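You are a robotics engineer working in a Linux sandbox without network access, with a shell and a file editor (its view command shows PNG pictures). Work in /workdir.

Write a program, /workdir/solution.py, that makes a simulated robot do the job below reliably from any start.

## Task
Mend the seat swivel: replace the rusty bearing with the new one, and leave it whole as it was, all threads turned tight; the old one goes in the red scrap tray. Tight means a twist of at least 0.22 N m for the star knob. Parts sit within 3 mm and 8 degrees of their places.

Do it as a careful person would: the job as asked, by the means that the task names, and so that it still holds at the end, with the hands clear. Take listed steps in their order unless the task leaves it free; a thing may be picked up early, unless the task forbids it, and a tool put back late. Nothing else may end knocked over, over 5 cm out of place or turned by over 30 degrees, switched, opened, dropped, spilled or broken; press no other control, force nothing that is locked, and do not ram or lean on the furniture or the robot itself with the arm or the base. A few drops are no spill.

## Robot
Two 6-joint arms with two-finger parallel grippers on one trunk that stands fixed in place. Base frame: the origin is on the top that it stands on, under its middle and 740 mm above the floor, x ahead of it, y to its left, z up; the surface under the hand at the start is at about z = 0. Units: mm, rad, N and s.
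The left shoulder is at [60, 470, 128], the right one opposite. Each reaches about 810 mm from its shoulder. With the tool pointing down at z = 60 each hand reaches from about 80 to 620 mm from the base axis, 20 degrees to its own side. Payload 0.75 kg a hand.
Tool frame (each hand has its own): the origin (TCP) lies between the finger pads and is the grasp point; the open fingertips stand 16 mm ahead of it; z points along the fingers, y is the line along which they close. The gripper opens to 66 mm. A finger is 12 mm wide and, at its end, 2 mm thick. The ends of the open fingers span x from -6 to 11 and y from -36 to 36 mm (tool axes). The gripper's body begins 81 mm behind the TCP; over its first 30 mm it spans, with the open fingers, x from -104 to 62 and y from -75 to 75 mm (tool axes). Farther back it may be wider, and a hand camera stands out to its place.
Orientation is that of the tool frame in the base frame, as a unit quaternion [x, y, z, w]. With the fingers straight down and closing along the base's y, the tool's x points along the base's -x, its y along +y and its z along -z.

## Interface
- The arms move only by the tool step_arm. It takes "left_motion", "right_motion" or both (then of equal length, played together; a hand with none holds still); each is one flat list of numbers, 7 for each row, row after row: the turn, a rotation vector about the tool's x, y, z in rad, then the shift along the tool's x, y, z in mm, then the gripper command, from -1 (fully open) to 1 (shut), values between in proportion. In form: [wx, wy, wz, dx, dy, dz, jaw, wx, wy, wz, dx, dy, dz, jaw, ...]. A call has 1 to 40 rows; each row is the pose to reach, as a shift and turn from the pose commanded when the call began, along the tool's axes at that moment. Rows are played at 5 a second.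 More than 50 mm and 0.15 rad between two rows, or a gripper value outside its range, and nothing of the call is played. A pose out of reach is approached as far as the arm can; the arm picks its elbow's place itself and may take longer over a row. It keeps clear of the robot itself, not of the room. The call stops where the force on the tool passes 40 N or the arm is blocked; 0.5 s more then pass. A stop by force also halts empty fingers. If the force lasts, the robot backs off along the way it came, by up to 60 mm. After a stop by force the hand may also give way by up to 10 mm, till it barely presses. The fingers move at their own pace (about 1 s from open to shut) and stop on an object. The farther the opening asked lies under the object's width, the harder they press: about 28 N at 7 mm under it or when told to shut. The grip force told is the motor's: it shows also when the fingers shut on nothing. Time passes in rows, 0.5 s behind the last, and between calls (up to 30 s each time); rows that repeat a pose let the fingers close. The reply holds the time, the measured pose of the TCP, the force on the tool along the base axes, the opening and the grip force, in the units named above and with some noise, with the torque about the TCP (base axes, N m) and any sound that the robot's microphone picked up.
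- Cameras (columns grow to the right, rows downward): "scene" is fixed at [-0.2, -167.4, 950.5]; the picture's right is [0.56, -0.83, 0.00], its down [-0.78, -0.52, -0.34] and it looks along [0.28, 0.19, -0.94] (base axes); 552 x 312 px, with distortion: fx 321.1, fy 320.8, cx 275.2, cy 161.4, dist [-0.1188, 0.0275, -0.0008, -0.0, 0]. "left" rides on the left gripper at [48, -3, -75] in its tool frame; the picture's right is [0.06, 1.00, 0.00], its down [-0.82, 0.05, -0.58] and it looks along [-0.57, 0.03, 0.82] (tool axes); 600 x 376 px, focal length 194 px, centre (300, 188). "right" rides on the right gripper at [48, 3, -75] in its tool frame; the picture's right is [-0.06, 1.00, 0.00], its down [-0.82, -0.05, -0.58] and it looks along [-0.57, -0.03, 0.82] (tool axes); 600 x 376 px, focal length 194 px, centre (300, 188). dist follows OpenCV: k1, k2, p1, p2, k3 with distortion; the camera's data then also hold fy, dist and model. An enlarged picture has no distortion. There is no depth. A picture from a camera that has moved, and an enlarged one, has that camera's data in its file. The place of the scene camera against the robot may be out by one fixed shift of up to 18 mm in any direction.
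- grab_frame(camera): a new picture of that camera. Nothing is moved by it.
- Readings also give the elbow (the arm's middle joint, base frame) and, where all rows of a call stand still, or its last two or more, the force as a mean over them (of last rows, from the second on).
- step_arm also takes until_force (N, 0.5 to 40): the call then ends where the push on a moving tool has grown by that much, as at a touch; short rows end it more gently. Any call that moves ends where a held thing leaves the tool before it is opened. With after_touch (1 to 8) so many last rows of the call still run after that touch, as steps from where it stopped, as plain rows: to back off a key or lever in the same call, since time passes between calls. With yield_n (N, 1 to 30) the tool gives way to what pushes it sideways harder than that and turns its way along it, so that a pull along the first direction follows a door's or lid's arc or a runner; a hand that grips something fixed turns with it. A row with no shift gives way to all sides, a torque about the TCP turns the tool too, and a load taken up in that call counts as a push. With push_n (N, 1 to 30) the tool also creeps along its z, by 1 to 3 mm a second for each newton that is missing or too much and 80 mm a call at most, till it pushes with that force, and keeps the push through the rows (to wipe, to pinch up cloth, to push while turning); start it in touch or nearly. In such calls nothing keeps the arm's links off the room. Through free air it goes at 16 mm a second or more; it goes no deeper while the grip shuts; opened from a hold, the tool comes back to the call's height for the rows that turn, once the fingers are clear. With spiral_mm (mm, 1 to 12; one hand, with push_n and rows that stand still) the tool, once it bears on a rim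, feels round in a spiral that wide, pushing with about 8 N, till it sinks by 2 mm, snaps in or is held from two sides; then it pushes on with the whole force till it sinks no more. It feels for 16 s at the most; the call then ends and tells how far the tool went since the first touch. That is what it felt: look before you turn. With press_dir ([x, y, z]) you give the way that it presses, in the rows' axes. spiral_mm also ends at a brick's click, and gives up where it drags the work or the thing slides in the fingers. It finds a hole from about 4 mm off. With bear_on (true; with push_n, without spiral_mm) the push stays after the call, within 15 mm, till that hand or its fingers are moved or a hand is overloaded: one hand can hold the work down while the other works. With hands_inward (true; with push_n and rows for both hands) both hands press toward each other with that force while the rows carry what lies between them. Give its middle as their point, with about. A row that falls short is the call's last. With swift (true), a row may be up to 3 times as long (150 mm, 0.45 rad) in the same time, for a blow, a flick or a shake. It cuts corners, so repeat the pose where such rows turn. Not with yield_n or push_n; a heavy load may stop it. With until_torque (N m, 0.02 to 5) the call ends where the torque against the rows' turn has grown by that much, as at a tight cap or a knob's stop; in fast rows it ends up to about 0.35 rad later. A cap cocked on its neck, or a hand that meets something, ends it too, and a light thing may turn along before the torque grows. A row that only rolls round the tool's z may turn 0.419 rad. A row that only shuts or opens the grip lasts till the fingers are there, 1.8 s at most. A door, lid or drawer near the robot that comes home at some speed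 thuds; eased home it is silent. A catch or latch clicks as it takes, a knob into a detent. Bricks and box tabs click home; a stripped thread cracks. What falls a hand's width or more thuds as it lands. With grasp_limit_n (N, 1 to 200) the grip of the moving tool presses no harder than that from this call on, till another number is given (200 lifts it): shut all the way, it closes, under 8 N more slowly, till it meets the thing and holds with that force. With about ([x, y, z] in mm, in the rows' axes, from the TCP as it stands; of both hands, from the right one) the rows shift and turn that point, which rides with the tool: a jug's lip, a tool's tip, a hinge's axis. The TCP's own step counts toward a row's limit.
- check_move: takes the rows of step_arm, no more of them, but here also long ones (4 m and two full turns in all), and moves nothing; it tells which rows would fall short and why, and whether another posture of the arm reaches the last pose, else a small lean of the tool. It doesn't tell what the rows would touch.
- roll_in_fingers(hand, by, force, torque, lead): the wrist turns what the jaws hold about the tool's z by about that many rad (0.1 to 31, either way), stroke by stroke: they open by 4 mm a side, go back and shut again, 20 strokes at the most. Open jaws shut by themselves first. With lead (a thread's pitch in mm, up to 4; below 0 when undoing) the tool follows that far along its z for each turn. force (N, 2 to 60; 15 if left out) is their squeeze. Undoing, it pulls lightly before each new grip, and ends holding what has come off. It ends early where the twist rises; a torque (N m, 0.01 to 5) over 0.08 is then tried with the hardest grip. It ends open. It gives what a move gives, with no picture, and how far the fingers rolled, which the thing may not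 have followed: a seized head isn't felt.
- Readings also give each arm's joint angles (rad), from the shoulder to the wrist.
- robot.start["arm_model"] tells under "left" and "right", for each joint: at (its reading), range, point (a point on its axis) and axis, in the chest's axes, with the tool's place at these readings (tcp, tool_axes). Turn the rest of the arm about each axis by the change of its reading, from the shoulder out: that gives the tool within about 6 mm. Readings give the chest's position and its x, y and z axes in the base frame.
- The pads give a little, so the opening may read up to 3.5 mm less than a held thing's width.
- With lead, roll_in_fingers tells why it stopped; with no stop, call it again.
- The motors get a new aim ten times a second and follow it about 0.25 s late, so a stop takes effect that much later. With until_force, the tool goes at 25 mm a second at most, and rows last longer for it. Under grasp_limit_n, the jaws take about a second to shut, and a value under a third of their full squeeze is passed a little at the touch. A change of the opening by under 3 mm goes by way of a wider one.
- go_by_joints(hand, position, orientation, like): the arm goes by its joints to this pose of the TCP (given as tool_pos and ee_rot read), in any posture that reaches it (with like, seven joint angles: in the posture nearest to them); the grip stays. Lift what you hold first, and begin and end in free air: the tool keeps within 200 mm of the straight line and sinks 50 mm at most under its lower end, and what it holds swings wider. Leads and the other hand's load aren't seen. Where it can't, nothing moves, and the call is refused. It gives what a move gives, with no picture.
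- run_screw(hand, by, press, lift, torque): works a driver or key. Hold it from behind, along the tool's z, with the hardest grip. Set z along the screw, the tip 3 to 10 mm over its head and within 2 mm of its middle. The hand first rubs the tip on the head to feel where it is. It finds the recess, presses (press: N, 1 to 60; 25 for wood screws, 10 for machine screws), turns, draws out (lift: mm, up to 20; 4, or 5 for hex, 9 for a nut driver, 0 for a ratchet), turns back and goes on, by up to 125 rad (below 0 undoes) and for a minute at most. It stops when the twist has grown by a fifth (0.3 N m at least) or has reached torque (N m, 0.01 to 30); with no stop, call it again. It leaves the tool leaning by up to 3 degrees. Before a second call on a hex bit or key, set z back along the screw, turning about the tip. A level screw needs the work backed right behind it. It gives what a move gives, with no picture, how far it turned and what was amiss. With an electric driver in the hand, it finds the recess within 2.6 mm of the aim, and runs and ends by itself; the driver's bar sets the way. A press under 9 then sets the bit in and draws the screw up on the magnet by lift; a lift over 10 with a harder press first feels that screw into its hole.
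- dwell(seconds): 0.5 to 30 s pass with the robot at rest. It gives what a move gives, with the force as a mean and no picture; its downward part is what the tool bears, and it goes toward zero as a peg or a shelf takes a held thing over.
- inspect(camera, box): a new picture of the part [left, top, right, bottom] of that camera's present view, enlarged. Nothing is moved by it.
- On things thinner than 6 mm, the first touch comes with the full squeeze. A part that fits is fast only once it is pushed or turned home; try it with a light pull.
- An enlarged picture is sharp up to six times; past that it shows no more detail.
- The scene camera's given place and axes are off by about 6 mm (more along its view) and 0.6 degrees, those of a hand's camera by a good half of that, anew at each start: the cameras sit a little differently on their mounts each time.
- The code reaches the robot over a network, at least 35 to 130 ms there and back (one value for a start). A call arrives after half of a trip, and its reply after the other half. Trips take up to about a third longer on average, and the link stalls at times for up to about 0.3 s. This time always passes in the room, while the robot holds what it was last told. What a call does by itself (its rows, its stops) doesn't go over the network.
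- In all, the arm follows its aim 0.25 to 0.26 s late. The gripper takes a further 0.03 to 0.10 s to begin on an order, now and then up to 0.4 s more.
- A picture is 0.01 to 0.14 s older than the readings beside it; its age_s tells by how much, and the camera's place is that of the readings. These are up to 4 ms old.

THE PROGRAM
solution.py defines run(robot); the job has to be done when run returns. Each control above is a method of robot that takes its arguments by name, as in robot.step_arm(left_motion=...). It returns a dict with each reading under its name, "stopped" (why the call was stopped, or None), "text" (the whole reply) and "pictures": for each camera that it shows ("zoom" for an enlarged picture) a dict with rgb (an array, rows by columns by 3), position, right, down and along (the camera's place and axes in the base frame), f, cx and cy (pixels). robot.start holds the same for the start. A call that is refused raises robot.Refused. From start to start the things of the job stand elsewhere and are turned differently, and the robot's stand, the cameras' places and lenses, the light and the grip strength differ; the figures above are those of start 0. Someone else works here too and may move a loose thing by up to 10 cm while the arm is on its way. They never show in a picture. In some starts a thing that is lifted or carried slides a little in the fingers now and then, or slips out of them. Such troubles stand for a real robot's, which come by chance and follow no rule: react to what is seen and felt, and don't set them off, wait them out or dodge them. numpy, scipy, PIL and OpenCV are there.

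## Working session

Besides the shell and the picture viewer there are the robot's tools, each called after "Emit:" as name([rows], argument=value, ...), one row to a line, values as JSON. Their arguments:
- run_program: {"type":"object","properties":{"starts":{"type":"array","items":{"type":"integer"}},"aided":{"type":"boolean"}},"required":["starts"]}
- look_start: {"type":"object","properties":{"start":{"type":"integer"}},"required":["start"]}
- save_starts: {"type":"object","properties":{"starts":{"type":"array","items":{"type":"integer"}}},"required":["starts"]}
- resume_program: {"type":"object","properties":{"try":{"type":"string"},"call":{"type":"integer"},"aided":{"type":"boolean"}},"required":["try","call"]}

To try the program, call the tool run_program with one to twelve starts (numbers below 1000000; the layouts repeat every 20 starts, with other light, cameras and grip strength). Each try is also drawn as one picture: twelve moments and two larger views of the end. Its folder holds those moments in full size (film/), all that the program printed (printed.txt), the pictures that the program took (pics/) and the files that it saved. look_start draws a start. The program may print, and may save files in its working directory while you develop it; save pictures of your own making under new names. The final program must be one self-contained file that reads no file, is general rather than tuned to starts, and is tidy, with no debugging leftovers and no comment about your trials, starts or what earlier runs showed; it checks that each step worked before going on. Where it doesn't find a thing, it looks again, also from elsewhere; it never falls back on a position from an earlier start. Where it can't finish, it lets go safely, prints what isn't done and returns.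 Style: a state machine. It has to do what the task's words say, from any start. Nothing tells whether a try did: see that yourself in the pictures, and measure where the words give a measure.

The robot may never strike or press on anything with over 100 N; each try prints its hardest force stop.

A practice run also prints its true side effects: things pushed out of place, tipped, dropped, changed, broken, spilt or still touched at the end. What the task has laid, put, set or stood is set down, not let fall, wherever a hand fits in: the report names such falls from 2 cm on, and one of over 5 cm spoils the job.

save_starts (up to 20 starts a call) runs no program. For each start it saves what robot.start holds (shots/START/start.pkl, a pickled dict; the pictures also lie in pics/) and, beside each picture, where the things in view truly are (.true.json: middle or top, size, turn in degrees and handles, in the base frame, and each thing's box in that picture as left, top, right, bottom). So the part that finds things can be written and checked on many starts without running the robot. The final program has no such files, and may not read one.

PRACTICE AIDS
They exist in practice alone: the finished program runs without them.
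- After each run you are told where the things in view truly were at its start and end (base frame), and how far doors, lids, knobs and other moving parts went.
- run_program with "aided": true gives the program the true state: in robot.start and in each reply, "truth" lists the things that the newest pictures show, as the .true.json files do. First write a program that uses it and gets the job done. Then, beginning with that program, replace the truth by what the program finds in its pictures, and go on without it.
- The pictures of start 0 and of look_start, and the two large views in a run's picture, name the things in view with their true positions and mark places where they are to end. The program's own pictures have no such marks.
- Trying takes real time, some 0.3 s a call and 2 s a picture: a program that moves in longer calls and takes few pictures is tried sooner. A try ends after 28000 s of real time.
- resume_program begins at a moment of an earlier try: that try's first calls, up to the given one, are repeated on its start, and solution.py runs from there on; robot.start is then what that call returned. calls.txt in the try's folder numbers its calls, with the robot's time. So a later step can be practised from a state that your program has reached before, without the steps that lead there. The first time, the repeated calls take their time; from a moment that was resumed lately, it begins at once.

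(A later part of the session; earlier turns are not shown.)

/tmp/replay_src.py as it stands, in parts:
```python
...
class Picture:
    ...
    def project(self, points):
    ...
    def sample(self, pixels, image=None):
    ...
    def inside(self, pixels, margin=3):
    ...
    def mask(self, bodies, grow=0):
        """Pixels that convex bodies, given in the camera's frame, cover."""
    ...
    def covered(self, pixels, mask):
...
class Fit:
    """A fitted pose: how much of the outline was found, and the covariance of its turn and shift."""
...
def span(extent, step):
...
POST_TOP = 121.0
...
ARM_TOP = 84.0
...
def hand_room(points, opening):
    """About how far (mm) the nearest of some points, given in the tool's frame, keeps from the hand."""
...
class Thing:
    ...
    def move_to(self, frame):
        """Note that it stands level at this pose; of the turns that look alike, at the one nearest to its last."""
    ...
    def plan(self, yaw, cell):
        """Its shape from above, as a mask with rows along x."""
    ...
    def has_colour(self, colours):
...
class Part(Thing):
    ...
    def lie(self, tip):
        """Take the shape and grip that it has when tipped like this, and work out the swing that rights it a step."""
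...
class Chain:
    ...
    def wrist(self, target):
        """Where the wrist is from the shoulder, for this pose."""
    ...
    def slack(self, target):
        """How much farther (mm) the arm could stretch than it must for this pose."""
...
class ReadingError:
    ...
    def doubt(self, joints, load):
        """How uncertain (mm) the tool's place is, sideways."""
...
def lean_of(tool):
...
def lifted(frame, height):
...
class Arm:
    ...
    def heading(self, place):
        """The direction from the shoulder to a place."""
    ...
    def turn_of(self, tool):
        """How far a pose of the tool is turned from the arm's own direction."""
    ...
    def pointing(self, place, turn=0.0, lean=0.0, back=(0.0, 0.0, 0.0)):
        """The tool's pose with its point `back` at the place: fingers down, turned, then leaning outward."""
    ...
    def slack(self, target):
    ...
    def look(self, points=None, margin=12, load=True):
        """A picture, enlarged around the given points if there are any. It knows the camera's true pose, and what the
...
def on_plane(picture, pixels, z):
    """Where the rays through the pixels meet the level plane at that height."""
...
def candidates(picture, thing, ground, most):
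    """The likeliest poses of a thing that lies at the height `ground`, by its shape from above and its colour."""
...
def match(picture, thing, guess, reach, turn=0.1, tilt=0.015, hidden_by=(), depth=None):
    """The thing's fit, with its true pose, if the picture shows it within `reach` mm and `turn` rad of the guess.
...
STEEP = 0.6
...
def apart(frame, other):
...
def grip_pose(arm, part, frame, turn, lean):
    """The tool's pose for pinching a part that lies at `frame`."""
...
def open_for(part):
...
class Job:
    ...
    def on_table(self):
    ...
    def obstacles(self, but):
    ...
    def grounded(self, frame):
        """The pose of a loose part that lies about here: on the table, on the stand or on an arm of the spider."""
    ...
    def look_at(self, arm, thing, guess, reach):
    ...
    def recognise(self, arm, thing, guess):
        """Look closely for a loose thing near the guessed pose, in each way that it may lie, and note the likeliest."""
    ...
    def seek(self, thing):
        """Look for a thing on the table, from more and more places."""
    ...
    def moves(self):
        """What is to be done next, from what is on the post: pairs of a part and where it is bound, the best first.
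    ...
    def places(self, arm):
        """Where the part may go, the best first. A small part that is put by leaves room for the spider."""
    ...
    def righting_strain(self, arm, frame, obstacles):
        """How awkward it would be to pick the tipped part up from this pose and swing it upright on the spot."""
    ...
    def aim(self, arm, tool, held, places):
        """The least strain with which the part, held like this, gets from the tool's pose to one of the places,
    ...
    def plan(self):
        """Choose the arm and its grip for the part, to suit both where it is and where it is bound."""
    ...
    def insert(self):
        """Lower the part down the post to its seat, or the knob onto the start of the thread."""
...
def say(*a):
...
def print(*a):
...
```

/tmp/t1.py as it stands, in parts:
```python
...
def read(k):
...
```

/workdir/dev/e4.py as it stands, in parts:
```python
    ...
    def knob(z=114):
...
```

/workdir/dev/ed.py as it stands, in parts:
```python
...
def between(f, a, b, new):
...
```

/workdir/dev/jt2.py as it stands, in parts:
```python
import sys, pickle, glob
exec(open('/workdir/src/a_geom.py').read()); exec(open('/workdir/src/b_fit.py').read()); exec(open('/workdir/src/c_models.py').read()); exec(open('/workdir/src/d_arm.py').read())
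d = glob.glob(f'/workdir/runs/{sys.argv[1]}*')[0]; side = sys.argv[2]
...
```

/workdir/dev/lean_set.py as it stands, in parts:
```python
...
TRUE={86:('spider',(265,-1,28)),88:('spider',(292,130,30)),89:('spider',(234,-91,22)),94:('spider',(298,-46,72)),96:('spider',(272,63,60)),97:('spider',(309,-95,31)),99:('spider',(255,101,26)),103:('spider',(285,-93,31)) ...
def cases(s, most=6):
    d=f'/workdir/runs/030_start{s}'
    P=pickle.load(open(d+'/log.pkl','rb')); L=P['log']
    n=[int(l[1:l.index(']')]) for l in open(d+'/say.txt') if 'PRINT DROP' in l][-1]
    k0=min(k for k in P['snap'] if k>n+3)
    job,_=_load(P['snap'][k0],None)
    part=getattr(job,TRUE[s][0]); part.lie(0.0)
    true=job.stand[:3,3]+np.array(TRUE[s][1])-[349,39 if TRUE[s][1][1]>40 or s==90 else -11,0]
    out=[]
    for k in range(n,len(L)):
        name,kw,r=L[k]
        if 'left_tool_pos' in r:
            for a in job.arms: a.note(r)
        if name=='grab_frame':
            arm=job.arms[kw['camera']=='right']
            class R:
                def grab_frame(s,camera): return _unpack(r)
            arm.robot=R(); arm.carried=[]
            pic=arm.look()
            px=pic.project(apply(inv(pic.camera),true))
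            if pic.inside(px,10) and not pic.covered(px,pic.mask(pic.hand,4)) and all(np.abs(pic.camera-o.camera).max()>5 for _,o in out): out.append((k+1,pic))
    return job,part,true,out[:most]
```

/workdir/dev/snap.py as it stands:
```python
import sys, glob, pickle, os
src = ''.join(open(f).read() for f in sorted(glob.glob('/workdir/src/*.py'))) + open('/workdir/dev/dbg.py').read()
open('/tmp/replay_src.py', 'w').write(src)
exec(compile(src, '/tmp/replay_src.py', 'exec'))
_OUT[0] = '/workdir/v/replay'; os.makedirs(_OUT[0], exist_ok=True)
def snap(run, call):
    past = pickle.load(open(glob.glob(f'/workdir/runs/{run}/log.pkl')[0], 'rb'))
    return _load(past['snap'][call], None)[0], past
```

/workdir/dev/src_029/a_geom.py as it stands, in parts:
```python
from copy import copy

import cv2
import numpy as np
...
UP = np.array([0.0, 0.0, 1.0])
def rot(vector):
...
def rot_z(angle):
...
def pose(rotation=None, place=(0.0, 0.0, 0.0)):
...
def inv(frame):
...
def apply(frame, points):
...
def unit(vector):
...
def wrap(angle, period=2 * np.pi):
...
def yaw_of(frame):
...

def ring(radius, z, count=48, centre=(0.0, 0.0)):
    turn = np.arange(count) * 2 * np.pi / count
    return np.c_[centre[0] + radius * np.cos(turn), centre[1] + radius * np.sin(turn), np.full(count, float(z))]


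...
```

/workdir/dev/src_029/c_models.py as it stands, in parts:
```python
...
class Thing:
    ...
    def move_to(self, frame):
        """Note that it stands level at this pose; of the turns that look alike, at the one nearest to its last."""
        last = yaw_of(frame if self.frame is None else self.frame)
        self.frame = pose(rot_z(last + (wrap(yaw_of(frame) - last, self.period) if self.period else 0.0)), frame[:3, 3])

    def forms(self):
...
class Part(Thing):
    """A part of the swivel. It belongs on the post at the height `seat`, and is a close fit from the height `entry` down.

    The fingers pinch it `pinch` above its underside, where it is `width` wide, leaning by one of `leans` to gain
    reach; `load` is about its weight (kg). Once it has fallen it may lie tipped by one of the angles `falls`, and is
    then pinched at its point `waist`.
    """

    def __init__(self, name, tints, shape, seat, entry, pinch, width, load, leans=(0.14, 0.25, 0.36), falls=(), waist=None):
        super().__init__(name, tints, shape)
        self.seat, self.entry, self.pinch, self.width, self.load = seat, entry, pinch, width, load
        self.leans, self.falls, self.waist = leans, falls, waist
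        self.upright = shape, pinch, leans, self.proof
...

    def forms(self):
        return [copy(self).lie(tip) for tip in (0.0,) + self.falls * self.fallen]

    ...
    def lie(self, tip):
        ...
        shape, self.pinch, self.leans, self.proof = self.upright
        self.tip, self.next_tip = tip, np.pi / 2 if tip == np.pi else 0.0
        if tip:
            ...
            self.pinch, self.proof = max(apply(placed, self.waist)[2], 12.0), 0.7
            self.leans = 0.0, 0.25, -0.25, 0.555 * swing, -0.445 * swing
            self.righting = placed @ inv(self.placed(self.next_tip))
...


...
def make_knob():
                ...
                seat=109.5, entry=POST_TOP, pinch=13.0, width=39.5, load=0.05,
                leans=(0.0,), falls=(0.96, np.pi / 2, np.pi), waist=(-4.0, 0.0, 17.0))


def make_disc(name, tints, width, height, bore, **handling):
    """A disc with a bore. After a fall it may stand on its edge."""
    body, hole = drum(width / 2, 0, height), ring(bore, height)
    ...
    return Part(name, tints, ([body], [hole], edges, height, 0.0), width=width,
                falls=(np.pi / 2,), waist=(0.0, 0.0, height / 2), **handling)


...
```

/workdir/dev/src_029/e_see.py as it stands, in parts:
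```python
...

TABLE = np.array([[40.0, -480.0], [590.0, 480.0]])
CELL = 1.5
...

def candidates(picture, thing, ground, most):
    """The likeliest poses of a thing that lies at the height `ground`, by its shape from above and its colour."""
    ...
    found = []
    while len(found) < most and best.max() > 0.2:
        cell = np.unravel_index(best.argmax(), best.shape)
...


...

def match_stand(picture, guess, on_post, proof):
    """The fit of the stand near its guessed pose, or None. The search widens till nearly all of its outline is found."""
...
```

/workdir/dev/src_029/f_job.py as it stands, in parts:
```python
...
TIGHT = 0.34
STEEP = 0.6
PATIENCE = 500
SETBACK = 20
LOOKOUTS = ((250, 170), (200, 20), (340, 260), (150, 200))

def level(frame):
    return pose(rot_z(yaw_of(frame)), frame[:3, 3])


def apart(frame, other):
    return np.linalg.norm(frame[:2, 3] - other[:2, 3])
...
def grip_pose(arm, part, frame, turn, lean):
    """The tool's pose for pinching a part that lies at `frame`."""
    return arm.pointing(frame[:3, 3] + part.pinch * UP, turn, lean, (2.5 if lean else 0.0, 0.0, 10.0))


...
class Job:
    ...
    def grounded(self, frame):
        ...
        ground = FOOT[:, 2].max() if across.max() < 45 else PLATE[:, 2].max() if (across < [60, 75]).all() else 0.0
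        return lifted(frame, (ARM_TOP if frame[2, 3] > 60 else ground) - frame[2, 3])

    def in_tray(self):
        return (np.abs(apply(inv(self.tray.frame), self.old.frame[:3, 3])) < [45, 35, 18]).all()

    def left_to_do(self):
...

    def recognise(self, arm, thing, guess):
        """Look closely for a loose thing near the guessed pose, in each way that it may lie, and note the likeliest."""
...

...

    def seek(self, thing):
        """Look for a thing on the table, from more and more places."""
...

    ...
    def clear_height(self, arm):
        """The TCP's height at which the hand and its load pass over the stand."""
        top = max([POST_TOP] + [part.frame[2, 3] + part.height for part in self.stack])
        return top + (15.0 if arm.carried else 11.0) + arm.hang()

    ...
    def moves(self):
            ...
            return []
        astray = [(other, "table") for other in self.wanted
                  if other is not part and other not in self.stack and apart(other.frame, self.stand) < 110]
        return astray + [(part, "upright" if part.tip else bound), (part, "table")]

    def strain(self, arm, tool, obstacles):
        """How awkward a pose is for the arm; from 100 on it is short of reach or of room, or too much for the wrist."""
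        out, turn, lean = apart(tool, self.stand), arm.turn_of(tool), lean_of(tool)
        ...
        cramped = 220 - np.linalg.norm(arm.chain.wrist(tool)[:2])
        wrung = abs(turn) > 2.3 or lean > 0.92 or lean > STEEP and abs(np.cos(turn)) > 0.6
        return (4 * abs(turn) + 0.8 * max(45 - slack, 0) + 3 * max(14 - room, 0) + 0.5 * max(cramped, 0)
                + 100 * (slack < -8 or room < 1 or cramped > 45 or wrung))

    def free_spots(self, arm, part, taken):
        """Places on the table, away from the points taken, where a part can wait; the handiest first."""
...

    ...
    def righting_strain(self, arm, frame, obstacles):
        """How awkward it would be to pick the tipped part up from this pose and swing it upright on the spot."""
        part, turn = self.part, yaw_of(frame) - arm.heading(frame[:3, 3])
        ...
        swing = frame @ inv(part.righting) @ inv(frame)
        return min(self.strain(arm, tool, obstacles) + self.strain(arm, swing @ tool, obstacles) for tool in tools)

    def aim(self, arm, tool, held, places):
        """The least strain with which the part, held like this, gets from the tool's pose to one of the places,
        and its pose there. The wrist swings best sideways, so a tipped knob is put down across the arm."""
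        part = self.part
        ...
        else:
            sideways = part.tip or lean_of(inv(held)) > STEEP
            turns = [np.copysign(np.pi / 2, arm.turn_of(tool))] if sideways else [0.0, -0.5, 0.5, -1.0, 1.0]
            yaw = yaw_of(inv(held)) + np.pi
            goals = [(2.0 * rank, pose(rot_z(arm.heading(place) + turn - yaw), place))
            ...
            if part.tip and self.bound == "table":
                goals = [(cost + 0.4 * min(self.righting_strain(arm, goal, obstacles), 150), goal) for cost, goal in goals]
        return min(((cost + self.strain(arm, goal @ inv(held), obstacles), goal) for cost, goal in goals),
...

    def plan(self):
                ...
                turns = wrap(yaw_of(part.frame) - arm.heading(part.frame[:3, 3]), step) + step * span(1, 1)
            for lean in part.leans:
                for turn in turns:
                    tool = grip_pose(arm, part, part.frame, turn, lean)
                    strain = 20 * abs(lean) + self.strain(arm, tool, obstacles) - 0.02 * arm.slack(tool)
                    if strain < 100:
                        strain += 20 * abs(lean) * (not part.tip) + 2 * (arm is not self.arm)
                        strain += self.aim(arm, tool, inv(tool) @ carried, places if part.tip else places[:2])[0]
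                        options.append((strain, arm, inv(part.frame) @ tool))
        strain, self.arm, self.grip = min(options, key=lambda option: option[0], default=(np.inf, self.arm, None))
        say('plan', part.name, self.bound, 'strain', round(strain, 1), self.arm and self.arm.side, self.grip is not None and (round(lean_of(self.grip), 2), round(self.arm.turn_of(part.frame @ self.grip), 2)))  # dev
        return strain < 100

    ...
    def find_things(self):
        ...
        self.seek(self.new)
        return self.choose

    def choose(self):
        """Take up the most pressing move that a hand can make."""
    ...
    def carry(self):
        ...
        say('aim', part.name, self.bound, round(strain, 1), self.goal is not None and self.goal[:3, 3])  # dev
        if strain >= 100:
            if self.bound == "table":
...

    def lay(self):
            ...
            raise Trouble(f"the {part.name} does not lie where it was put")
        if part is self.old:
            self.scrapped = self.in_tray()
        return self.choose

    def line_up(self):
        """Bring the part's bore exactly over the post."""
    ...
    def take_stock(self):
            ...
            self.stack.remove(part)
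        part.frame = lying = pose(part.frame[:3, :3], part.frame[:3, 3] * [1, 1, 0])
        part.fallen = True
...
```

View /workdir/v/m1.png

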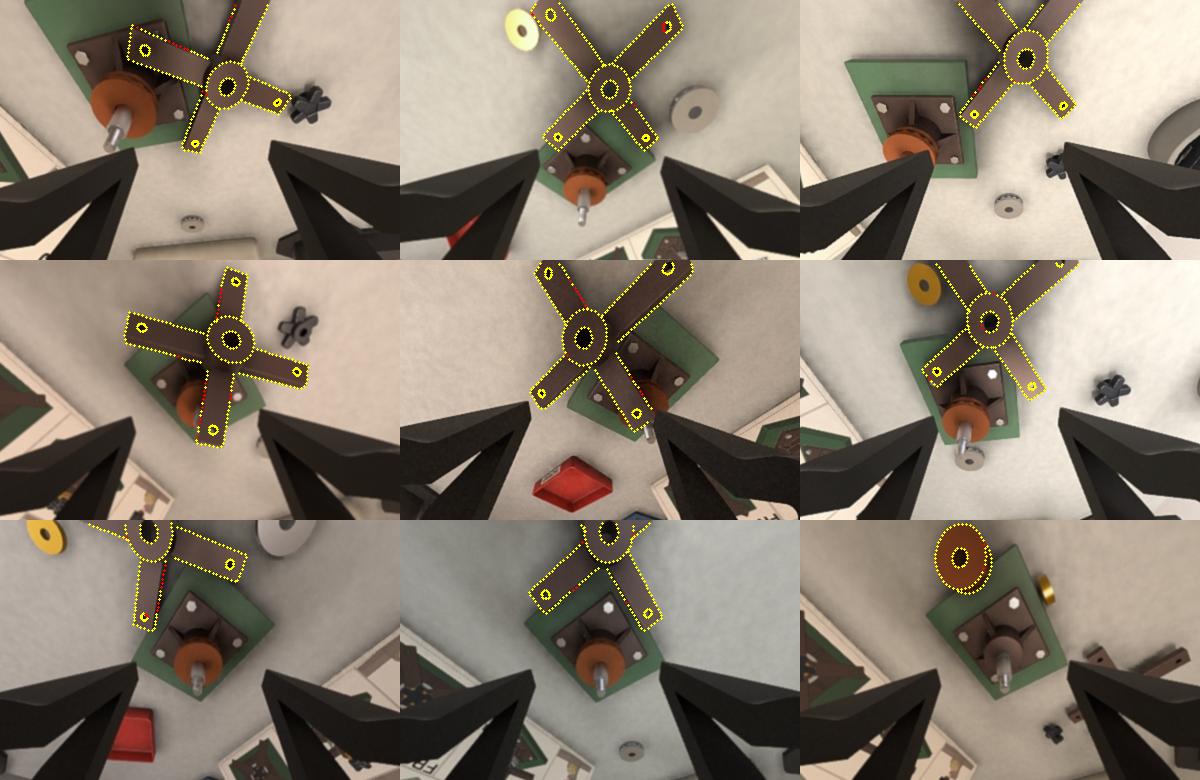

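```bash
cd /workdir; cat > /tmp/e2.py <<'E'
import sys; sys.path.insert(0,'dev'); from ed import *
A='/workdir/src/a_geom.py'
sub(A, '''def ring(radius''', '''def slant_of(frame):
    return np.arccos(np.clip(frame[2, 2], -1.0, 1.0))


def level(frame):
    return pose(rot_z(yaw_of(frame)), frame[:3, 3])


def ring(radius''')
sub(F, '''def level(frame):
    return pose(rot_z(yaw_of(frame)), frame[:3, 3])


''', '')
sub(C, '''        """Note that it stands level at this pose; of the turns that look alike, at the one nearest to its last."""
        last = yaw_of(frame if self.frame is None else self.frame)
        self.frame = pose(rot_z(last + (wrap(yaw_of(frame) - last, self.period) if self.period else 0.0)), frame[:3, 3])
''', '''        """Note that it is at this pose; of the turns that look alike, at the one nearest to its last."""
        turn = 0.0 if self.frame is None else yaw_of(inv(frame) @ self.frame)
        self.frame = frame @ pose(rot_z(turn - wrap(turn, self.period) if self.period else turn))
''')
sub(E, 'def candidates(picture, thing, ground, most):', 'def candidates(picture, thing, ground, most, likeness=0.2):')
sub(E, 'best.max() > 0.2:', 'best.max() > likeness:')
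sub(E, '''def match_stand(''', '''def match_leaning(picture, part, guess):
    """The best fit of a part that rests on the table and leans on something, in the line of sight to a level guess."""
    eye, middle, fits = picture.camera[:3, 3], apply(guess, part.level * UP), []
    for slant in np.r_[ring(0.3, 0, 6), ring(0.6, 0, 10), ring(0.9, 0, 12)]:
        turn = rot(slant) @ guess[:3, :3]
        z = part.level * turn[2, 2] - (part.points @ turn[2]).min()
        place = eye + (middle - eye) * (z - eye[2]) / (middle[2] - eye[2]) - part.level * turn[:, 2]
        fits.append(match(picture, part, pose(turn, place), 12, 0.15, 0.2, depth=20))
    return max((fit for fit in fits if fit and slant_of(fit.frame) < 1.1), key=Fit.merit, default=None)


def amid(picture, thing, other):
    """Whether the picture shows the colour of the other thing all round a thing."""
    pixels = picture.project(apply(inv(picture.camera), thing.frame[:3, 3] + ring(thing.radius + 6, 10)))
    seen = picture.inside(pixels) & ~picture.covered(pixels, picture.mask(picture.hand, 4))
    return other.has_colour(picture.sample(pixels[None])[0] * picture.white)[seen].sum() > 0.7 * max(seen.sum(), 24)


def match_stand(''')
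sub(F, 'STEEP = 0.6\n', 'STEEP = 0.6\nSLANT = 0.08\n')
sub(F, '''    """The tool's pose for pinching a part that lies at `frame`."""
    return arm.pointing(frame[:3, 3] + part.pinch * UP, turn, lean, (2.5 if lean else 0.0, 0.0, 10.0))
''', '''    """The tool's pose for pinching a part that lies at `frame`; it slants as the part does."""
    tool = arm.pointing(frame[:3, 3] + part.pinch * UP, turn, lean, (2.5 if lean else 0.0, 0.0, 10.0))
    return frame @ inv(level(frame)) @ tool
''')
sub(F, '''        return lifted(frame, (ARM_TOP if frame[2, 3] > 60 else ground) - frame[2, 3])

    def in_tray(self):
        return (np.abs(apply(inv(self.tray.frame), self.old.frame[:3, 3])) < [45, 35, 18]).all()
''', '''        return lifted(level(frame), (ARM_TOP if frame[2, 3] > 60 else ground) - frame[2, 3])
''')
between(F, '    def recognise(', '    def seek(', '''    def guesses(self, arm, thing):
        """Where a loose thing may be: where it last was, or where the whole picture shows its like.
        A part that has fallen may also lie on an arm of the spider, or lean on something."""
        if thing.frame is not None:
            yield thing.frame
        picture, forms, tried = arm.look(), thing.forms(), []
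        grounds = [(0.0, np.inf)] + [(ARM_TOP, self.spider.radius)] * (thing.fallen and self.spider in self.stack)
        for (ground, farthest), form in product(grounds, forms):
            for guess in candidates(picture, form, ground, 2 if form.tip else 3):
                if 25 < apart(guess, self.stand) < farthest and all(apart(guess, other) > 10 for other in tried):
                    tried.append(guess)
                    yield self.grounded(guess)
        if thing.fallen and thing is not self.knob:
            for guess in candidates(picture, forms[0], 20.0, 2, 0.1):
                fit = match_leaning(picture, forms[0], guess)
                if fit is not None:
                    yield fit.frame

    def sightings(self, arm, thing):
        """Look closely at each guess, for each way that the thing may lie: how sure it is, its tip and pose, and the picture.
        Less of a fallen part need show where it has been seen before, as what it fell against may hide some."""
        for guess in self.guesses(arm, thing):
            picture, slanted = self.look_at(arm, thing, guess, 14), slant_of(guess) > SLANT
            for form in thing.forms():
                credit = 0.12 * (thing.fallen and guess is thing.frame and form.tip == thing.tip)
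                form.proof -= credit
                if form.tip:
                    turn = thing.forms()[0].period if form.tip == np.pi else form.period
                    fit = match(picture, form, self.grounded(guess), 12, turn / 2, 0.06, depth=2.0)
                else:
                    turn = form.period / 2 if thing.fallen and not slanted or thing is self.knob else 0.2
                    fit = match(picture, form, guess, 12, turn, 0.15 if slanted else 0.015)
                if fit is None:
                    continue
                height, sure = abs((fit.frame - self.grounded(fit.frame))[2, 3]), fit.share + credit * (apart(fit.frame, guess) < 5)
                if slanted and not form.tip and slant_of(fit.frame) > SLANT:
                    yield sure - 0.03, 0.0, fit.frame, picture
                elif not form.tip or height < 5 + arm.error.doubt(arm.joints, arm.load):
                    yield sure - 0.01 * height, form.tip, level(fit.frame), picture

    def spot(self, arm, thing):
        """Look for a loose thing from where the arm is, and note the surest sighting; False if there is none."""
        seen = []
        for sighting in self.sightings(arm, thing):
            seen.append(sighting)
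            if not thing.fallen or sighting[0] > 0.88:
                break
        if not seen:
            return False
        _, tip, frame, picture = max(seen, key=lambda sighting: sighting[0])
        if thing is self.tray:
            middle = picture.project(apply(inv(picture.camera), frame[:3, 3]))
            thing.move_to(pose(frame[:3, :3], on_plane(picture, middle, 0.0)))
        else:
            thing.lie(tip).move_to(frame)
        if thing is self.old:
            self.scrapped = amid(picture, thing, self.tray)
        say('spotted', thing.name, 'tip', round(tip, 2), frame[:3, 3], 'slant', round(slant_of(frame), 2), 'scrapped', self.scrapped)  # dev
        return True

''')
sub(A, 'from copy import copy\n', 'from copy import copy\nfrom itertools import product\n')
sub(F, '''        top = max([POST_TOP] + [part.frame[2, 3] + part.height for part in self.stack])
''', '''        things = self.stack + [thing for thing in self.on_table() if self.held is None or thing is not self.part]
        top = max([POST_TOP] + [apply(thing.frame, thing.points)[:, 2].max() for thing in things])
''')
sub(F, '''        astray = [(other, "table") for other in self.wanted
                  if other is not part and other not in self.stack and apart(other.frame, self.stand) < 110]
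''', '''        astray = [(other, "table") for other in self.wanted if other is not part and other not in self.stack
                  and (apart(other.frame, self.stand) < 110 or slant_of(other.frame) > SLANT)]
''')
sub(F, '''        wrung = abs(turn) > 2.3 or lean > 0.92 or lean > STEEP and abs(np.cos(turn)) > 0.6
        return (4 * abs(turn) + 0.8 * max(45 - slack, 0) + 3 * max(14 - room, 0) + 0.5 * max(cramped, 0)
                + 100 * (slack < -8 or room < 1 or cramped > 45 or wrung))
''', '''        in_line = abs(unit(tool[:2, 2]) @ unit(tool[:2, 3] - arm.chain.shoulder[:2])) > 0.6
        wrung = abs(turn) > 2.3 or lean > 0.92 or lean > STEEP and in_line
        return (4 * abs(turn) + 30 * abs(tool[2, 1]) + 0.8 * max(45 - slack, 0) + 3 * max(14 - room, 0)
                + 0.5 * max(cramped, 0) + 100 * (slack < -8 or room < -2 or cramped > 45 or wrung))
''')
sub(F, '''            for lean in part.leans:
                for turn in turns:
                    tool = grip_pose(arm, part, part.frame, turn, lean)
                    strain = 20 * abs(lean) + self.strain(arm, tool, obstacles) - 0.02 * arm.slack(tool)
                    if strain < 100:
                        strain += 20 * abs(lean) * (not part.tip) + 2 * (arm is not self.arm)
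                        strain += self.aim(arm, tool, inv(tool) @ carried, places if part.tip else places[:2])[0]
                        options.append((strain, arm, inv(part.frame) @ tool))
''', '''            for lean, turn in product(part.leans + (0.0, -0.2, -0.4) * int(slant_of(part.frame) > SLANT), turns):
                tool = grip_pose(arm, part, part.frame, turn, lean)
                strain = 20 * abs(lean) + self.strain(arm, tool, obstacles) - 0.02 * arm.slack(tool)
                if strain < 100:
                    strain += 20 * abs(lean) * (not part.tip) + 2 * (arm is not self.arm)
                    strain += self.aim(arm, tool, inv(tool) @ carried, places if part.tip else places[:2])[0]
                    options.append((strain, arm, inv(part.frame) @ tool))
''')
sub(F, '''        if part is self.old:
            self.scrapped = self.in_tray()
        return self.choose

    def line_up''', '''        return self.choose

    def line_up''')
sub(F, '''        if part is self.old:
            self.scrapped = self.in_tray()
        return self.choose
''', '''        if part is self.old:
            self.spot(arm, self.tray)
        return self.choose
''')
sub(F, "part.frame = lying = pose(part.frame[:3, :3], part.frame[:3, 3] * [1, 1, 0])", "part.frame = lying = lifted(level(part.frame), -part.frame[2, 3])")
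E
python /tmp/e2.py; cat > /tmp/p4.py <<'E'
exec(open('/workdir/dev/lean_set.py').read())
for s in TRUE:
    job,part,true,pics=cases(s)
    k,pic=pics[0]
    f=[match_leaning(pic,part,g) for g in candidates(pic,part,20.0,2,0.1)]
    f=[x for x in f if x][0]
    part.move_to(f.frame); job.held=None
    _TXT.clear()
    for job.part,job.bound in job.moves():
        ok=job.plan()
        print(s,_TXT[-1], 'slant %.2f'%slant_of(part.frame), ok and 'lean %.2f side %.2f room %.0f'%(lean_of(job.part.frame@job.grip),(job.part.frame@job.grip)[2,1],hand_room(apply(inv(job.part.frame@job.grip),job.obstacles(job.part)),open_for(job.part))))
E
python /tmp/p4.py
```

```text
[0] 86 [0] plan spider table strain 3.3 right (np.float64(0.0), np.float64(-0.96)) slant 0.22 lean 0.22 side -0.05 room 19
[0] 86 [0] plan rusty bearing tray strain 28.5 right (np.float64(0.14), np.float64(0.0)) slant 0.22 lean 0.14 side 0.00 room -24
[0] 86 [0] plan rusty bearing table strain 5.2 right (np.float64(0.14), np.float64(0.0)) slant 0.22 lean 0.14 side 0.00 room -24
[0] 88 [0] plan spider table strain 0.4 left (np.float64(0.0), np.float64(0.14)) slant 0.20 lean 0.20 side -0.14 room 15
[0] 88 [0] plan rusty bearing tray strain 43.1 right (np.float64(0.25), np.float64(0.0)) slant 0.20 lean 0.25 side 0.00 room -18
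[0] 88 [0] plan rusty bearing table strain 5.7 left (np.float64(0.14), np.float64(0.0)) slant 0.20 lean 0.14 side 0.00 room -24
[0] 89 [0] plan spider table strain 1.4 right (np.float64(0.0), np.float64(-1.16)) slant 0.15 lean 0.15 side -0.02 room 19
[0] 89 [0] plan rusty bearing tray strain 20.3 right (np.float64(0.14), np.float64(0.0)) slant 0.15 lean 0.14 side 0.00 room -24
[0] 89 [0] plan rusty bearing table strain 4.2 right (np.float64(0.14), np.float64(0.0)) slant 0.15 lean 0.14 side 0.00 room -24
[0] 94 [0] plan spider table strain 53.8 left (np.float64(0.36), np.float64(-0.54)) slant 0.84 lean 0.63 side 0.53 room 19
[0] 94 [0] plan brass collar table strain inf left False slant 0.84 False
[0] 94 [0] plan rusty bearing tray strain 27.2 right (np.float64(0.14), np.float64(0.0)) slant 0.84 lean 0.14 side 0.00 room -27
[0] 94 [0] plan rusty bearing table strain 4.1 right (np.float64(0.14), np.float64(0.0)) slant 0.84 lean 0.14 side 0.00 room -27
[0] 96 [0] plan spider table strain 17.3 left (np.float64(0.2), np.float64(-0.03)) slant 0.64 lean 0.51 side 0.42 room 38
[0] 96 [0] plan rusty bearing tray strain 38.8 right (np.float64(0.25), np.float64(0.0)) slant 0.64 lean 0.25 side 0.00 room -19
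[0] 96 [0] plan rusty bearing table strain 5.7 left (np.float64(0.14), np.float64(0.0)) slant 0.64 lean 0.14 side 0.00 room -24
[0] 97 [0] plan spider table strain -0.3 right (np.float64(0.0), np.float64(0.32)) slant 0.25 lean 0.25 side 0.07 room 15
[0] 97 [0] plan rusty bearing tray strain 23.4 right (np.float64(0.14), np.float64(-0.0)) slant 0.25 lean 0.14 side 0.00 room -24
[0] 97 [0] plan rusty bearing table strain 4.1 right (np.float64(0.14), np.float64(-0.0)) slant 0.25 lean 0.14 side 0.00 room -24
[0] 99 [0] plan spider table strain 4.9 left (np.float64(0.0), np.float64(0.65)) slant 0.17 lean 0.17 side 0.06 room 13
[0] 99 [0] plan rusty bearing tray strain 46.6 right (np.float64(0.36), np.float64(0.0)) slant 0.17 lean 0.36 side 0.00 room -14
[0] 99 [0] plan rusty bearing table strain 5.7 left (np.float64(0.14), np.float64(0.0)) slant 0.17 lean 0.14 side 0.00 room -24
[0] 103 [0] plan spider table strain 0.2 right (np.float64(0.0), np.float64(-0.27)) slant 0.29 lean 0.29 side -0.00 room 13
[0] 103 [0] plan rusty bearing tray strain 23.7 right (np.float64(0.14), np.float64(0.0)) slant 0.29 lean 0.14 side 0.00 room -24
[0] 103 [0] plan rusty bearing table strain 4.2 right (np.float64(0.14), np.float64(0.0)) slant 0.29 lean 0.14 side 0.00 room -24
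[0] 90 [0] plan brass collar table strain 119.5 right (np.float64(0.25), np.float64(-1.22)) slant 0.50 False
[0] 90 [0] plan rusty bearing tray strain 24.2 right (np.float64(0.0), np.float64(0.43)) slant 0.50 lean 0.50 side 0.07 room 10
[0] 90 [0] plan rusty bearing table strain 12.6 right (np.float64(0.0), np.float64(0.43)) slant 0.50 lean 0.50 side 0.07 room 10
```

```bash
cd /workdir; cat > /tmp/e3.py <<'E'
import sys; sys.path.insert(0,'dev'); from ed import *
sub(F, '''"""How awkward a pose is for the arm; from 100 on it is short of reach or of room, or too much for the wrist."""''',
 '''"""How awkward a pose is for the arm; infinite if it is short of reach or of room, or too much for the wrist."""''')
between(F, "        wrung = abs(turn)", "    def free_spots", '''        if slack < -8 or room < -2 or cramped > 45 or abs(turn) > 2.3 or lean > (STEEP if in_line else 0.92):
            return np.inf
        return 4 * abs(turn) + 30 * abs(tool[2, 1]) + 0.8 * max(45 - slack, 0) + 3 * max(14 - room, 0) + 0.5 * max(cramped, 0)

''')
sub(F, "if strain < 100:", "if strain < np.inf:")
sub(F, "return strain < 100", "return strain < np.inf")
sub(F, "if strain >= 100:", "if strain == np.inf:")
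E
python /tmp/e3.py; cat > /tmp/p5.py <<'E'
exec(open('/workdir/dev/lean_set.py').read())
for s in (90,94):
    job,part,true,pics=cases(s)
    job.held=None
    if s==94: job.spider.frame=pose(None,(170,-150,0))
    else: job.old.frame=pose(None,(320,-230,4))
    part=job.part=job.collar; job.bound='table'
    print(s,(inv(job.stand)@part.frame)[:3,3], np.degrees(yaw_of(inv(job.stand)@part.frame)), part.tip, job.knob.frame[:3,3])
    obs=job.obstacles(part)
    for arm in job.arms:
        turns = wrap(yaw_of(part.frame) - arm.heading(part.frame[:3, 3]), np.pi) + np.pi * span(1, 1)
        for lean in (0,.12,-.12,.25,-.25,.4,-.4):
            for turn in turns:
                tool=grip_pose(arm,part,part.frame,turn,lean)
                room=hand_room(apply(inv(tool),obs),open_for(part))
                if abs(turn)<2.4 and room>-12: print(arm.side, round(lean,2), round(turn,2), 'strain',round(job.strain(arm,tool,obs),1),'room',round(room,1),'aim',round(job.aim(arm,tool,inv(tool)@part.frame,job.places(arm))[0],1), len(job.places(arm)))
    job.plan(); print(_TXT[-2] if 0 else '')
E
python /tmp/p5.py; grep -n "collar" runs/030_start94/say.txt | grep -v "=0\.[0-5]" | cut -c1-170 | sed -n 5,16p
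```

```text
[0] 90 [-68.76 -23.23  -0.02] -2.826690994626672 1.5707963267948966 [329.84 220.28   2.73]
[0] left 0 -2.08 strain inf room -9.5 aim 66.3 16
[0] left 0.12 1.06 strain inf room -11.6 aim 66.3 16
[0] left -0.12 -2.08 strain 53.0 room -0.9 aim 66.2 16
[0] left 0.25 1.06 strain 49.2 room -1.0 aim 66.3 16
[0] left -0.25 -2.08 strain 51.2 room -0.3 aim 86.2 16
[0] left 0.4 1.06 strain 39.6 room 2.2 aim 67.1 16
[0] left -0.4 -2.08 strain 49.6 room 0.2 aim 86.2 16
[0] right 0 1.92 strain inf room -9.5 aim 66.3 16
[0] right 0.12 -1.22 strain inf room -11.6 aim 66.3 16
[0] right -0.12 1.92 strain 57.5 room -0.9 aim 66.2 16
[0] right 0.25 -1.22 strain 49.9 room -1.0 aim 66.3 16
[0] right -0.25 1.92 strain 50.5 room -0.3 aim 66.2 16
[0] right 0.4 -1.22 strain 40.2 room 2.2 aim 66.3 16
[0] right -0.4 1.92 strain 48.9 room 0.2 aim 66.2 16
[0] 
[0] 94 [-75.23 -45.38  -1.76] -6.483081823976212 1.5707963267948966 [221.12   3.21   1.49]
[0] left 0 -2.09 strain inf room -7.4 aim 49.9 16
[0] left -0.12 -2.09 strain 64.7 room 3.2 aim 49.9 16
[0] left 0.25 1.05 strain inf room -2.2 aim 49.9 16
[0] left -0.25 -2.09 strain 51.9 room 4.0 aim 49.9 16
[0] left 0.4 1.05 strain 29.3 room 6.8 aim 50.0 16
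[0] left -0.4 -2.09 strain 40.2 room 4.1 aim 49.9 16
[0] right 0 1.9 strain inf room -7.4 aim 68.3 16
[0] right -0.12 1.9 strain 40.0 room 3.2 aim 68.2 16
[0] right 0.25 -1.25 strain inf room -2.2 aim 68.3 16
[0] right -0.25 1.9 strain 37.4 room 4.0 aim 68.2 16
[0] right 0.4 -1.25 strain 26.7 room 6.8 aim 68.3 16
[0] right -0.4 1.9 strain 37.3 room 4.1 aim 68.2 16
[0] 
154:[172] STATE grasp brass collar table right t 271.3
156:[175] shut brass collar 26.9 [-0.55 -0.82 -0.16]
157:[175] STATE lift brass collar table right t 276.3
158:[178]   see brass collar 177/181=0.98 z 139.7 tint [0.33 1.49] off [-0.57  0.8  -0.32] [-0.41  0.52 -0.  ]
161:[179] STATE carry brass collar table right t 279.2
165:[181] STATE recover brass collar table right t 282.4
166:[182] STATE take_stock brass collar table right t 284.0
170:[185]   see brass collar tip1.6 104/111=0.94 z -1.8 tint [0.3  1.14] off [ 0.21 -0.91 -1.76] [ 0.09 -0.25 -8.22]
171:[185] STATE choose brass collar table right t 284.0
172:[185] plan brass collar table strain inf right False
```

```bash
cd /workdir; sed -i 's/self.leans = 0.0, 0.25, -0.25, 0.555/self.leans = 0.0, 0.2, -0.2, 0.4, -0.4, 0.555/' src/c_models.py; cat > /tmp/p6.py <<'E'
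exec(open('/workdir/dev/lean_set.py').read())
for s in (90,94):
    job,part,true,pics=cases(s)
    job.held=None
    if s==94: job.spider.frame=pose(None,(170,-150,0))
    else: job.old.frame=pose(None,(320,-230,4))
    part=job.part=job.collar; job.bound='table'; part.lie(part.tip)
    obs=job.obstacles(part)
    for arm in job.arms:
      for place in job.places(arm)[:16:2]:
        o=[]
        for sg in (1,-1):
          frame=pose(rot_z(arm.heading(place)+sg*np.pi/2),place); turn=sg*np.pi/2
          swing = frame @ inv(part.righting) @ inv(frame)
          for lean in part.leans[-2:]:
            t=grip_pose(arm, part, frame, turn + np.pi * (lean > 0), lean)
            o.append([(round(job.strain(arm,x,obs)) if job.strain(arm,x,obs)<np.inf else 'X', round(lean_of(x),2), round(hand_room(apply(inv(x),obs),44)), round(arm.slack(x))) for x in (t,swing@t)])
        print(s,arm.side,place[:2],str(o).replace('np.float64','').replace("'",""))
E
python /tmp/p6.py | cut -c1-250
```

```text
[0] 90 left [165. 100.] [[(X, (0.87), -19, 186), (X, (0.7), -68, 193)], [(X, (0.7), -13, 192), (X, (0.87), -65, 186)], [(X, (0.87), -61, 186), (X, (0.7), -21, 193)], [(X, (0.7), -65, 192), (X, (0.87), -24, 186)]]
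[0] 90 left [165.  20.] [[(X, (0.87), -34, 113), (X, (0.7), -75, 119)], [(X, (0.7), -43, 118), (X, (0.87), -76, 114)], [(X, (0.87), -76, 113), (X, (0.7), -50, 119)], [(X, (0.7), -76, 118), (X, (0.87), -42, 114)]]
[0] 90 left [125.  80.] [[(X, (0.87), -11, 176), (X, (0.7), -65, 183)], [(X, (0.7), -13, 182), (X, (0.87), -65, 176)], [(X, (0.87), -65, 176), (X, (0.7), -21, 183)], [(X, (0.7), -65, 182), (X, (0.87), -11, 176)]]
[0] 90 left [125.  40.] [[(X, (0.87), -10, 139), (X, (0.7), -71, 145)], [(X, (0.7), -14, 144), (X, (0.87), -68, 139)], [(X, (0.87), -68, 139), (X, (0.7), -21, 145)], [(X, (0.7), -66, 144), (X, (0.87), -19, 139)]]
[0] 90 left [125.   0.] [[(X, (0.87), -7, 101), (X, (0.7), -73, 107)], [(X, (0.7), -10, 106), (X, (0.87), -68, 102)], [(X, (0.87), -63, 101), (X, (0.7), -17, 107)], [(X, (0.7), -68, 106), (X, (0.87), -16, 102)]]
[0] 90 left [105. 240.] [[(X, (0.87), -23, 318), (6, (0.7), 33, 329)], [(X, (0.7), -24, 327), (6, (0.87), 38, 319)], [(6, (0.87), 39, 318), (X, (0.7), -30, 329)], [(6, (0.7), 34, 327), (X, (0.87), -29, 319)]]
[0] 90 left [ 85. 180.] [[(X, (0.87), -17, 270), (6, (0.7), 42, 279)], [(X, (0.7), -24, 278), (6, (0.87), 42, 271)], [(6, (0.87), 42, 270), (X, (0.7), -32, 279)], [(6, (0.7), 42, 278), (X, (0.87), -24, 271)]]
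[0] 90 left [225. -80.] [[(X, (0.87), -14, 6), (50, (0.7), 11, 11)], [(X, (0.7), -16, 10), (51, (0.87), 11, 6)], [(50, (0.87), 12, 6), (X, (0.7), -18, 11)], [(50, (0.7), 11, 10), (X, (0.87), -21, 6)]]
[0] 90 right [ 225. -100.] [[(X, (0.87), -34, 177), (X, (0.7), -22, 183)], [(X, (0.7), -37, 182), (X, (0.87), -25, 177)], [(X, (0.87), -17, 177), (X, (0.7), -44, 183)], [(X, (0.7), -14, 182), (X, (0.87), -43, 177)]]
[0] 90 right [ 185. -100.] [[(X, (0.87), -57, 190), (X, (0.7), -22, 197)], [(X, (0.7), -62, 196), (X, (0.87), -25, 191)], [(X, (0.87), -17, 190), (X, (0.7), -68, 197)], [(X, (0.7), -14, 196), (X, (0.87), -62, 191)]]
[0] 90 right [ 185. -140.] [[(X, (0.87), -41, 225), (X, (0.7), -21, 232)], [(X, (0.7), -44, 231), (X, (0.87), -25, 225)], [(X, (0.87), -18, 225), (X, (0.7), -47, 232)], [(X, (0.7), -14, 231), (X, (0.87), -45, 225)]]
[0] 90 right [145. -60.] [[(X, (0.87), -78, 164), (X, (0.7), -14, 171)], [(X, (0.7), -78, 170), (43, (0.87), 2, 164)], [(37, (0.87), 4, 164), (X, (0.7), -74, 171)], [(X, (0.7), -6, 170), (X, (0.87), -78, 164)]]
[0] 90 right [ 265. -100.] [[(X, (0.87), -17, 160), (X, (0.7), -21, 167)], [(X, (0.7), -11, 166), (X, (0.87), -24, 160)], [(X, (0.87), -17, 160), (X, (0.7), -18, 167)], [(X, (0.7), -13, 166), (X, (0.87), -27, 160)]]
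[0] 90 right [125. -20.] [[(X, (0.87), -59, 130), (X, (0.7), -4, 136)], [(X, (0.7), -62, 136), (17, (0.87), 10, 131)], [(17, (0.87), 10, 130), (X, (0.7), -68, 136)], [(41, (0.7), 2, 136), (X, (0.87), -62, 131)]]
[0] 90 right [ 145. -140.] [[(X, (0.87), -24, 236), (X, (0.7), -21, 244)], [(X, (0.7), -27, 242), (X, (0.87), -20, 236)], [(X, (0.87), -12, 236), (X, (0.7), -28, 244)], [(X, (0.7), -14, 242), (X, (0.87), -24, 236)]]
[0] 90 right [125.  20.] [[(X, (0.87), -73, 93), (X, (0.7), -24, 98)], [(X, (0.7), -77, 98), (X, (0.87), -21, 93)], [(X, (0.87), -13, 93), (X, (0.7), -77, 98)], [(X, (0.7), -17, 98), (X, (0.87), -76, 93)]]
[0] 94 left [185.  80.] [[(X, (0.87), -10, 172), (X, (0.7), -75, 179)], [(X, (0.7), -8, 178), (X, (0.87), -69, 172)], [(X, (0.87), -62, 172), (X, (0.7), -15, 179)], [(X, (0.7), -70, 178), (X, (0.87), -17, 172)]]
[0] 94 left [225. 160.] [[(X, (0.87), -12, 226), (X, (0.7), -23, 233)], [(17, (0.7), 11, 232), (X, (0.87), -30, 226)], [(X, (0.87), -20, 226), (46, (0.7), 1, 233)], [(X, (0.7), -16, 232), (X, (0.87), -19, 226)]]
[0] 94 left [145.  40.] [[(X, (0.87), -3, 145), (X, (0.7), -64, 151)], [(X, (0.7), -10, 150), (X, (0.87), -75, 145)], [(X, (0.87), -75, 145), (X, (0.7), -14, 151)], [(X, (0.7), -69, 150), (X, (0.87), -9, 145)]]
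[0] 94 left [185. 160.] [[(X, (0.87), -12, 241), (X, (0.7), -38, 249)], [(X, (0.7), -8, 248), (X, (0.87), -38, 242)], [(X, (0.87), -32, 241), (X, (0.7), -16, 249)], [(X, (0.7), -35, 248), (X, (0.87), -18, 242)]]
[0] 94 left [145. -20.] [[(X, (0.87), -23, 89), (X, (0.7), -78, 95)], [(X, (0.7), -29, 94), (X, (0.87), -78, 90)], [(X, (0.87), -77, 89), (X, (0.7), -36, 95)], [(X, (0.7), -78, 94), (X, (0.87), -31, 90)]]
[0] 94 left [145. 160.] [[(12, (0.87), 12, 252), (X, (0.7), -13, 261)], [(X, (0.7), -8, 259), (X, (0.87), -10, 253)], [(X, (0.87), -7, 252), (X, (0.7), -15, 261)], [(X, (0.7), -12, 259), (36, (0.87), 4, 253)]]
[0] 94 left [125. 120.] [[(6, (0.87), 24, 221), (X, (0.7), -35, 229)], [(24, (0.7), 8, 228), (X, (0.87), -32, 222)], [(X, (0.87), -30, 221), (39, (0.7), 3, 229)], [(X, (0.7), -35, 228), (6, (0.87), 17, 222)]]
[0] 94 left [225. 240.] [[(X, (0.87), -15, 286), (29, (0.7), 7, 296)], [(X, (0.7), -25, 294), (X, (0.87), -8, 287)], [(43, (0.87), 2, 286), (X, (0.7), -25, 296)], [(6, (0.7), 16, 294), (X, (0.87), -20, 287)]]
[0] 94 right [145. -20.] [[(X, (0.87), -72, 120), (X, (0.7), -37, 126)], [(X, (0.7), -66, 126), (X, (0.87), -33, 121)], [(X, (0.87), -25, 120), (X, (0.7), -61, 126)], [(X, (0.7), -31, 126), (X, (0.87), -72, 121)]]
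[0] 94 right [ 205. -280.] [[(X, (0.87), -14, 318), (X, (0.7), -21, 328)], [(X, (0.7), -4, 327), (X, (0.87), -24, 318)], [(X, (0.87), -16, 318), (X, (0.7), -10, 328)], [(X, (0.7), -13, 327), (X, (0.87), -16, 318)]]
[0] 94 right [165. -60.] [[(X, (0.87), -77, 153), (X, (0.7), -21, 160)], [(X, (0.7), -78, 159), (X, (0.87), -14, 153)], [(X, (0.87), -11, 153), (X, (0.7), -78, 160)], [(X, (0.7), -14, 159), (X, (0.87), -78, 153)]]
[0] 94 right [ 265. -160.] [[(X, (0.87), -16, 201), (X, (0.7), -20, 208)], [(49, (0.7), 0, 207), (X, (0.87), -25, 201)], [(X, (0.87), -18, 201), (X, (0.7), -8, 208)], [(X, (0.7), -13, 207), (X, (0.87), -24, 201)]]
[0] 94 right [105. -20.] [[(X, (0.87), -68, 126), (X, (0.7), -9, 132)], [(X, (0.7), -76, 131), (X, (0.87), -16, 126)], [(X, (0.87), -8, 126), (X, (0.7), -77, 132)], [(53, (0.7), -2, 131), (X, (0.87), -75, 126)]]
[0] 94 right [ 245. -260.] [[(X, (0.87), -7, 283), (X, (0.7), -22, 292)], [(X, (0.7), -13, 291), (X, (0.87), -25, 284)], [(X, (0.87), -18, 283), (X, (0.7), -20, 292)], [(X, (0.7), -14, 291), (X, (0.87), -15, 284)]]
[0] 94 right [105.  20.] [[(X, (0.87), -75, 88), (X, (0.7), -12, 94)], [(X, (0.7), -77, 93), (X, (0.87), -13, 88)], [(X, (0.87), -5, 88), (X, (0.7), -77, 94)], [(X, (0.7), -4, 93), (X, (0.87), -77, 88)]]
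[0] 94 right [85. 80.] [[(X, (0.87), -44, 32), (X, (0.7), -12, 37)], [(X, (0.7), -39, 37), (61, (0.87), 1, 32)], [(37, (0.87), 9, 32), (X, (0.7), -39, 37)], [(X, (0.7), -11, 37), (X, (0.87), -39, 32)]]
```

```bash
cd /workdir; cat > /tmp/e4.py <<'E'
import sys; sys.path.insert(0,'dev'); from ed import *
sub(C, '''reach; `load` is about its weight (kg). Once it has fallen it may lie tipped by one of the angles `falls`, and is
    then pinched at its point `waist`.''', '''reach; `load` is about its weight (kg). Once it has fallen it may lie tipped by one of the angles in `falls`; it is
    then pinched at its point `waist`, and put down at the lesser angle that `falls` gives for it.''')
sub(C, "self.leans, self.falls, self.waist = leans, falls, waist", "self.leans, self.falls, self.waist = leans, dict(falls), waist")
sub(C, "for tip in (0.0,) + self.falls * self.fallen]", "for tip in [0.0] + list(self.falls) * self.fallen]")
sub(C, "tip, np.pi / 2 if tip == np.pi else 0.0", "tip, self.falls.get(tip, 0.0)")
sub(C, "falls=(0.96, np.pi / 2, np.pi)", "falls={0.96: 0.0, np.pi / 2: 0.96, np.pi: np.pi / 2}")
sub(C, "falls=(np.pi / 2,)", "falls={np.pi / 2: 0.85}")
sub(C, "After a fall it may stand on its edge.", "After a fall it may stand on its edge; put down at a slant, it settles flat.")
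sub(E, "TABLE = np.array([[40.0,", "TABLE = np.array([[0.0,")
sub(F, '''        """How awkward it would be to pick the tipped part up from this pose and swing it upright on the spot."""''',
 '''        """How awkward it would be to pick the tipped part up from this pose and swing it on the spot."""''')
sub(F, "return min(self.strain(arm, tool, obstacles) + self.strain(arm, swing @ tool, obstacles) for tool in tools)",
 "return min(min(self.strain(arm, tool, obstacles), 120) + min(self.strain(arm, swing @ tool, obstacles), 60)\n                   for tool in tools)")
sub(F, "0.4 * min(self.righting_strain(arm, goal, obstacles), 150)", "0.4 * self.righting_strain(arm, goal, obstacles)")
sub(F, '''and its pose there. The wrist swings best sideways, so a tipped knob is put down across the arm."""''', '''and its pose there. The wrist swings best sideways, so a steeply leaning hand is kept across the arm."""''')
sub(F, '''            sideways = part.tip or lean_of(inv(held)) > STEEP
            turns = [np.copysign(np.pi / 2, arm.turn_of(tool))] if sideways else [0.0, -0.5, 0.5, -1.0, 1.0]
''', '''            steep, across = max(lean_of(tool), lean_of(inv(held))) > STEEP, np.copysign(np.pi / 2, arm.turn_of(tool))
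            turns = [across] if steep else [0.0, -0.5, 0.5, -1.0, 1.0] + [across] * bool(part.tip)
''')
E
python /tmp/e4.py; cat > /tmp/p5.py <<'E'
exec(open('/workdir/dev/lean_set.py').read())
import time
for s in (90,94):
    job,part,true,pics=cases(s)
    job.held=None
    if s==94: job.spider.frame=pose(None,(170,-150,0))
    else: job.old.frame=pose(None,(320,-230,4))
    for name,mk in (('collar',make_collar),('knob',make_knob)):
        part=getattr(job,name); part.falls=mk().falls
        for tip in part.falls:
          for b in ('table','upright'):
            job.part=part.lie(tip); job.bound=b; t0=time.time(); job.plan(); print(s,round(tip,2),_TXT[-2 if 0 else -1].replace('np.float64',''),'%.1fs'%(time.time()-t0)); 
E
python /tmp/p5.py; sed -i 's/^FIRST, DROPS.*/FIRST, DROPS, MAX_CALLS = [0.2, 0.3, 0.3, 0.2], 3, 1500/' dev/x_drop.py; python dev/build.py dev extra=dev/x_drop.py
```

```text
1909 linesTraceback (most recent call last):
  File "/tmp/p5.py", line 4, in <module>
    job,part,true,pics=cases(s)
                       ~~~~~^^^
  File "<string>", line 9, in cases
  File "/tmp/replay_src.py", line 453, in lie
    self.tip, self.next_tip = tip, self.falls.get(tip, 0.0)
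                                   ^^^^^^^^^^^^^^
AttributeError: 'tuple' object has no attribute 'get'
```

```bash
cd /workdir; sed -i "s/    part=getattr(job,TRUE\[s\]\[0\]); part.lie(0.0)/    job.spider.falls={}; job.old.falls=make_collar().falls\n    part=getattr(job,TRUE[s][0]); part.lie(0.0)/" dev/lean_set.py; python /tmp/p5.py
```

```text
[0] 90 1.57 [0] plan brass collar table strain 46.4 right ((0.4), (-1.22)) 1.4s
[0] 90 1.57 [0] plan brass collar upright strain inf left ((0.2), (-2.08)) 0.1s
[0] 90 0.96 [0] plan star knob table strain 44.0 left ((0.0), (-1.9)) 0.9s
[0] 90 0.96 [0] plan star knob upright strain 50.2 left ((0.4), (-1.91)) 0.1s
[0] 90 1.57 [0] plan star knob table strain 39.5 left ((0.0), (-1.9)) 1.2s
[0] 90 1.57 [0] plan star knob upright strain 46.1 left ((0.2), (-1.9)) 0.2s
[0] 90 3.14 [0] plan star knob table strain 83.2 left ((0.4), (-1.91)) 0.7s
[0] 90 3.14 [0] plan star knob upright strain inf left ((0.0), (-1.9)) 0.1s
[0] 94 1.57 [0] plan brass collar table strain 31.6 right ((0.4), (-1.25)) 1.4s
[0] 94 1.57 [0] plan brass collar upright strain inf left ((0.2), (-2.09)) 0.1s
[0] 94 0.96 [0] plan star knob table strain 0.5 left ((0.0), (-0.16)) 1.1s
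[0] 94 0.96 [0] plan star knob upright strain 6.9 left ((0.4), (-0.16)) 0.1s
[0] 94 1.57 [0] plan star knob table strain -0.4 left ((0.0), (-0.16)) 1.2s
[0] 94 1.57 [0] plan star knob upright strain 3.7 left ((0.2), (-0.16)) 0.1s
[0] 94 3.14 [0] plan star knob table strain 23.9 left ((0.0), (-0.16)) 0.8s
[0] 94 3.14 [0] plan star knob upright strain inf left ((0.0), (-0.16)) 0.1s
```

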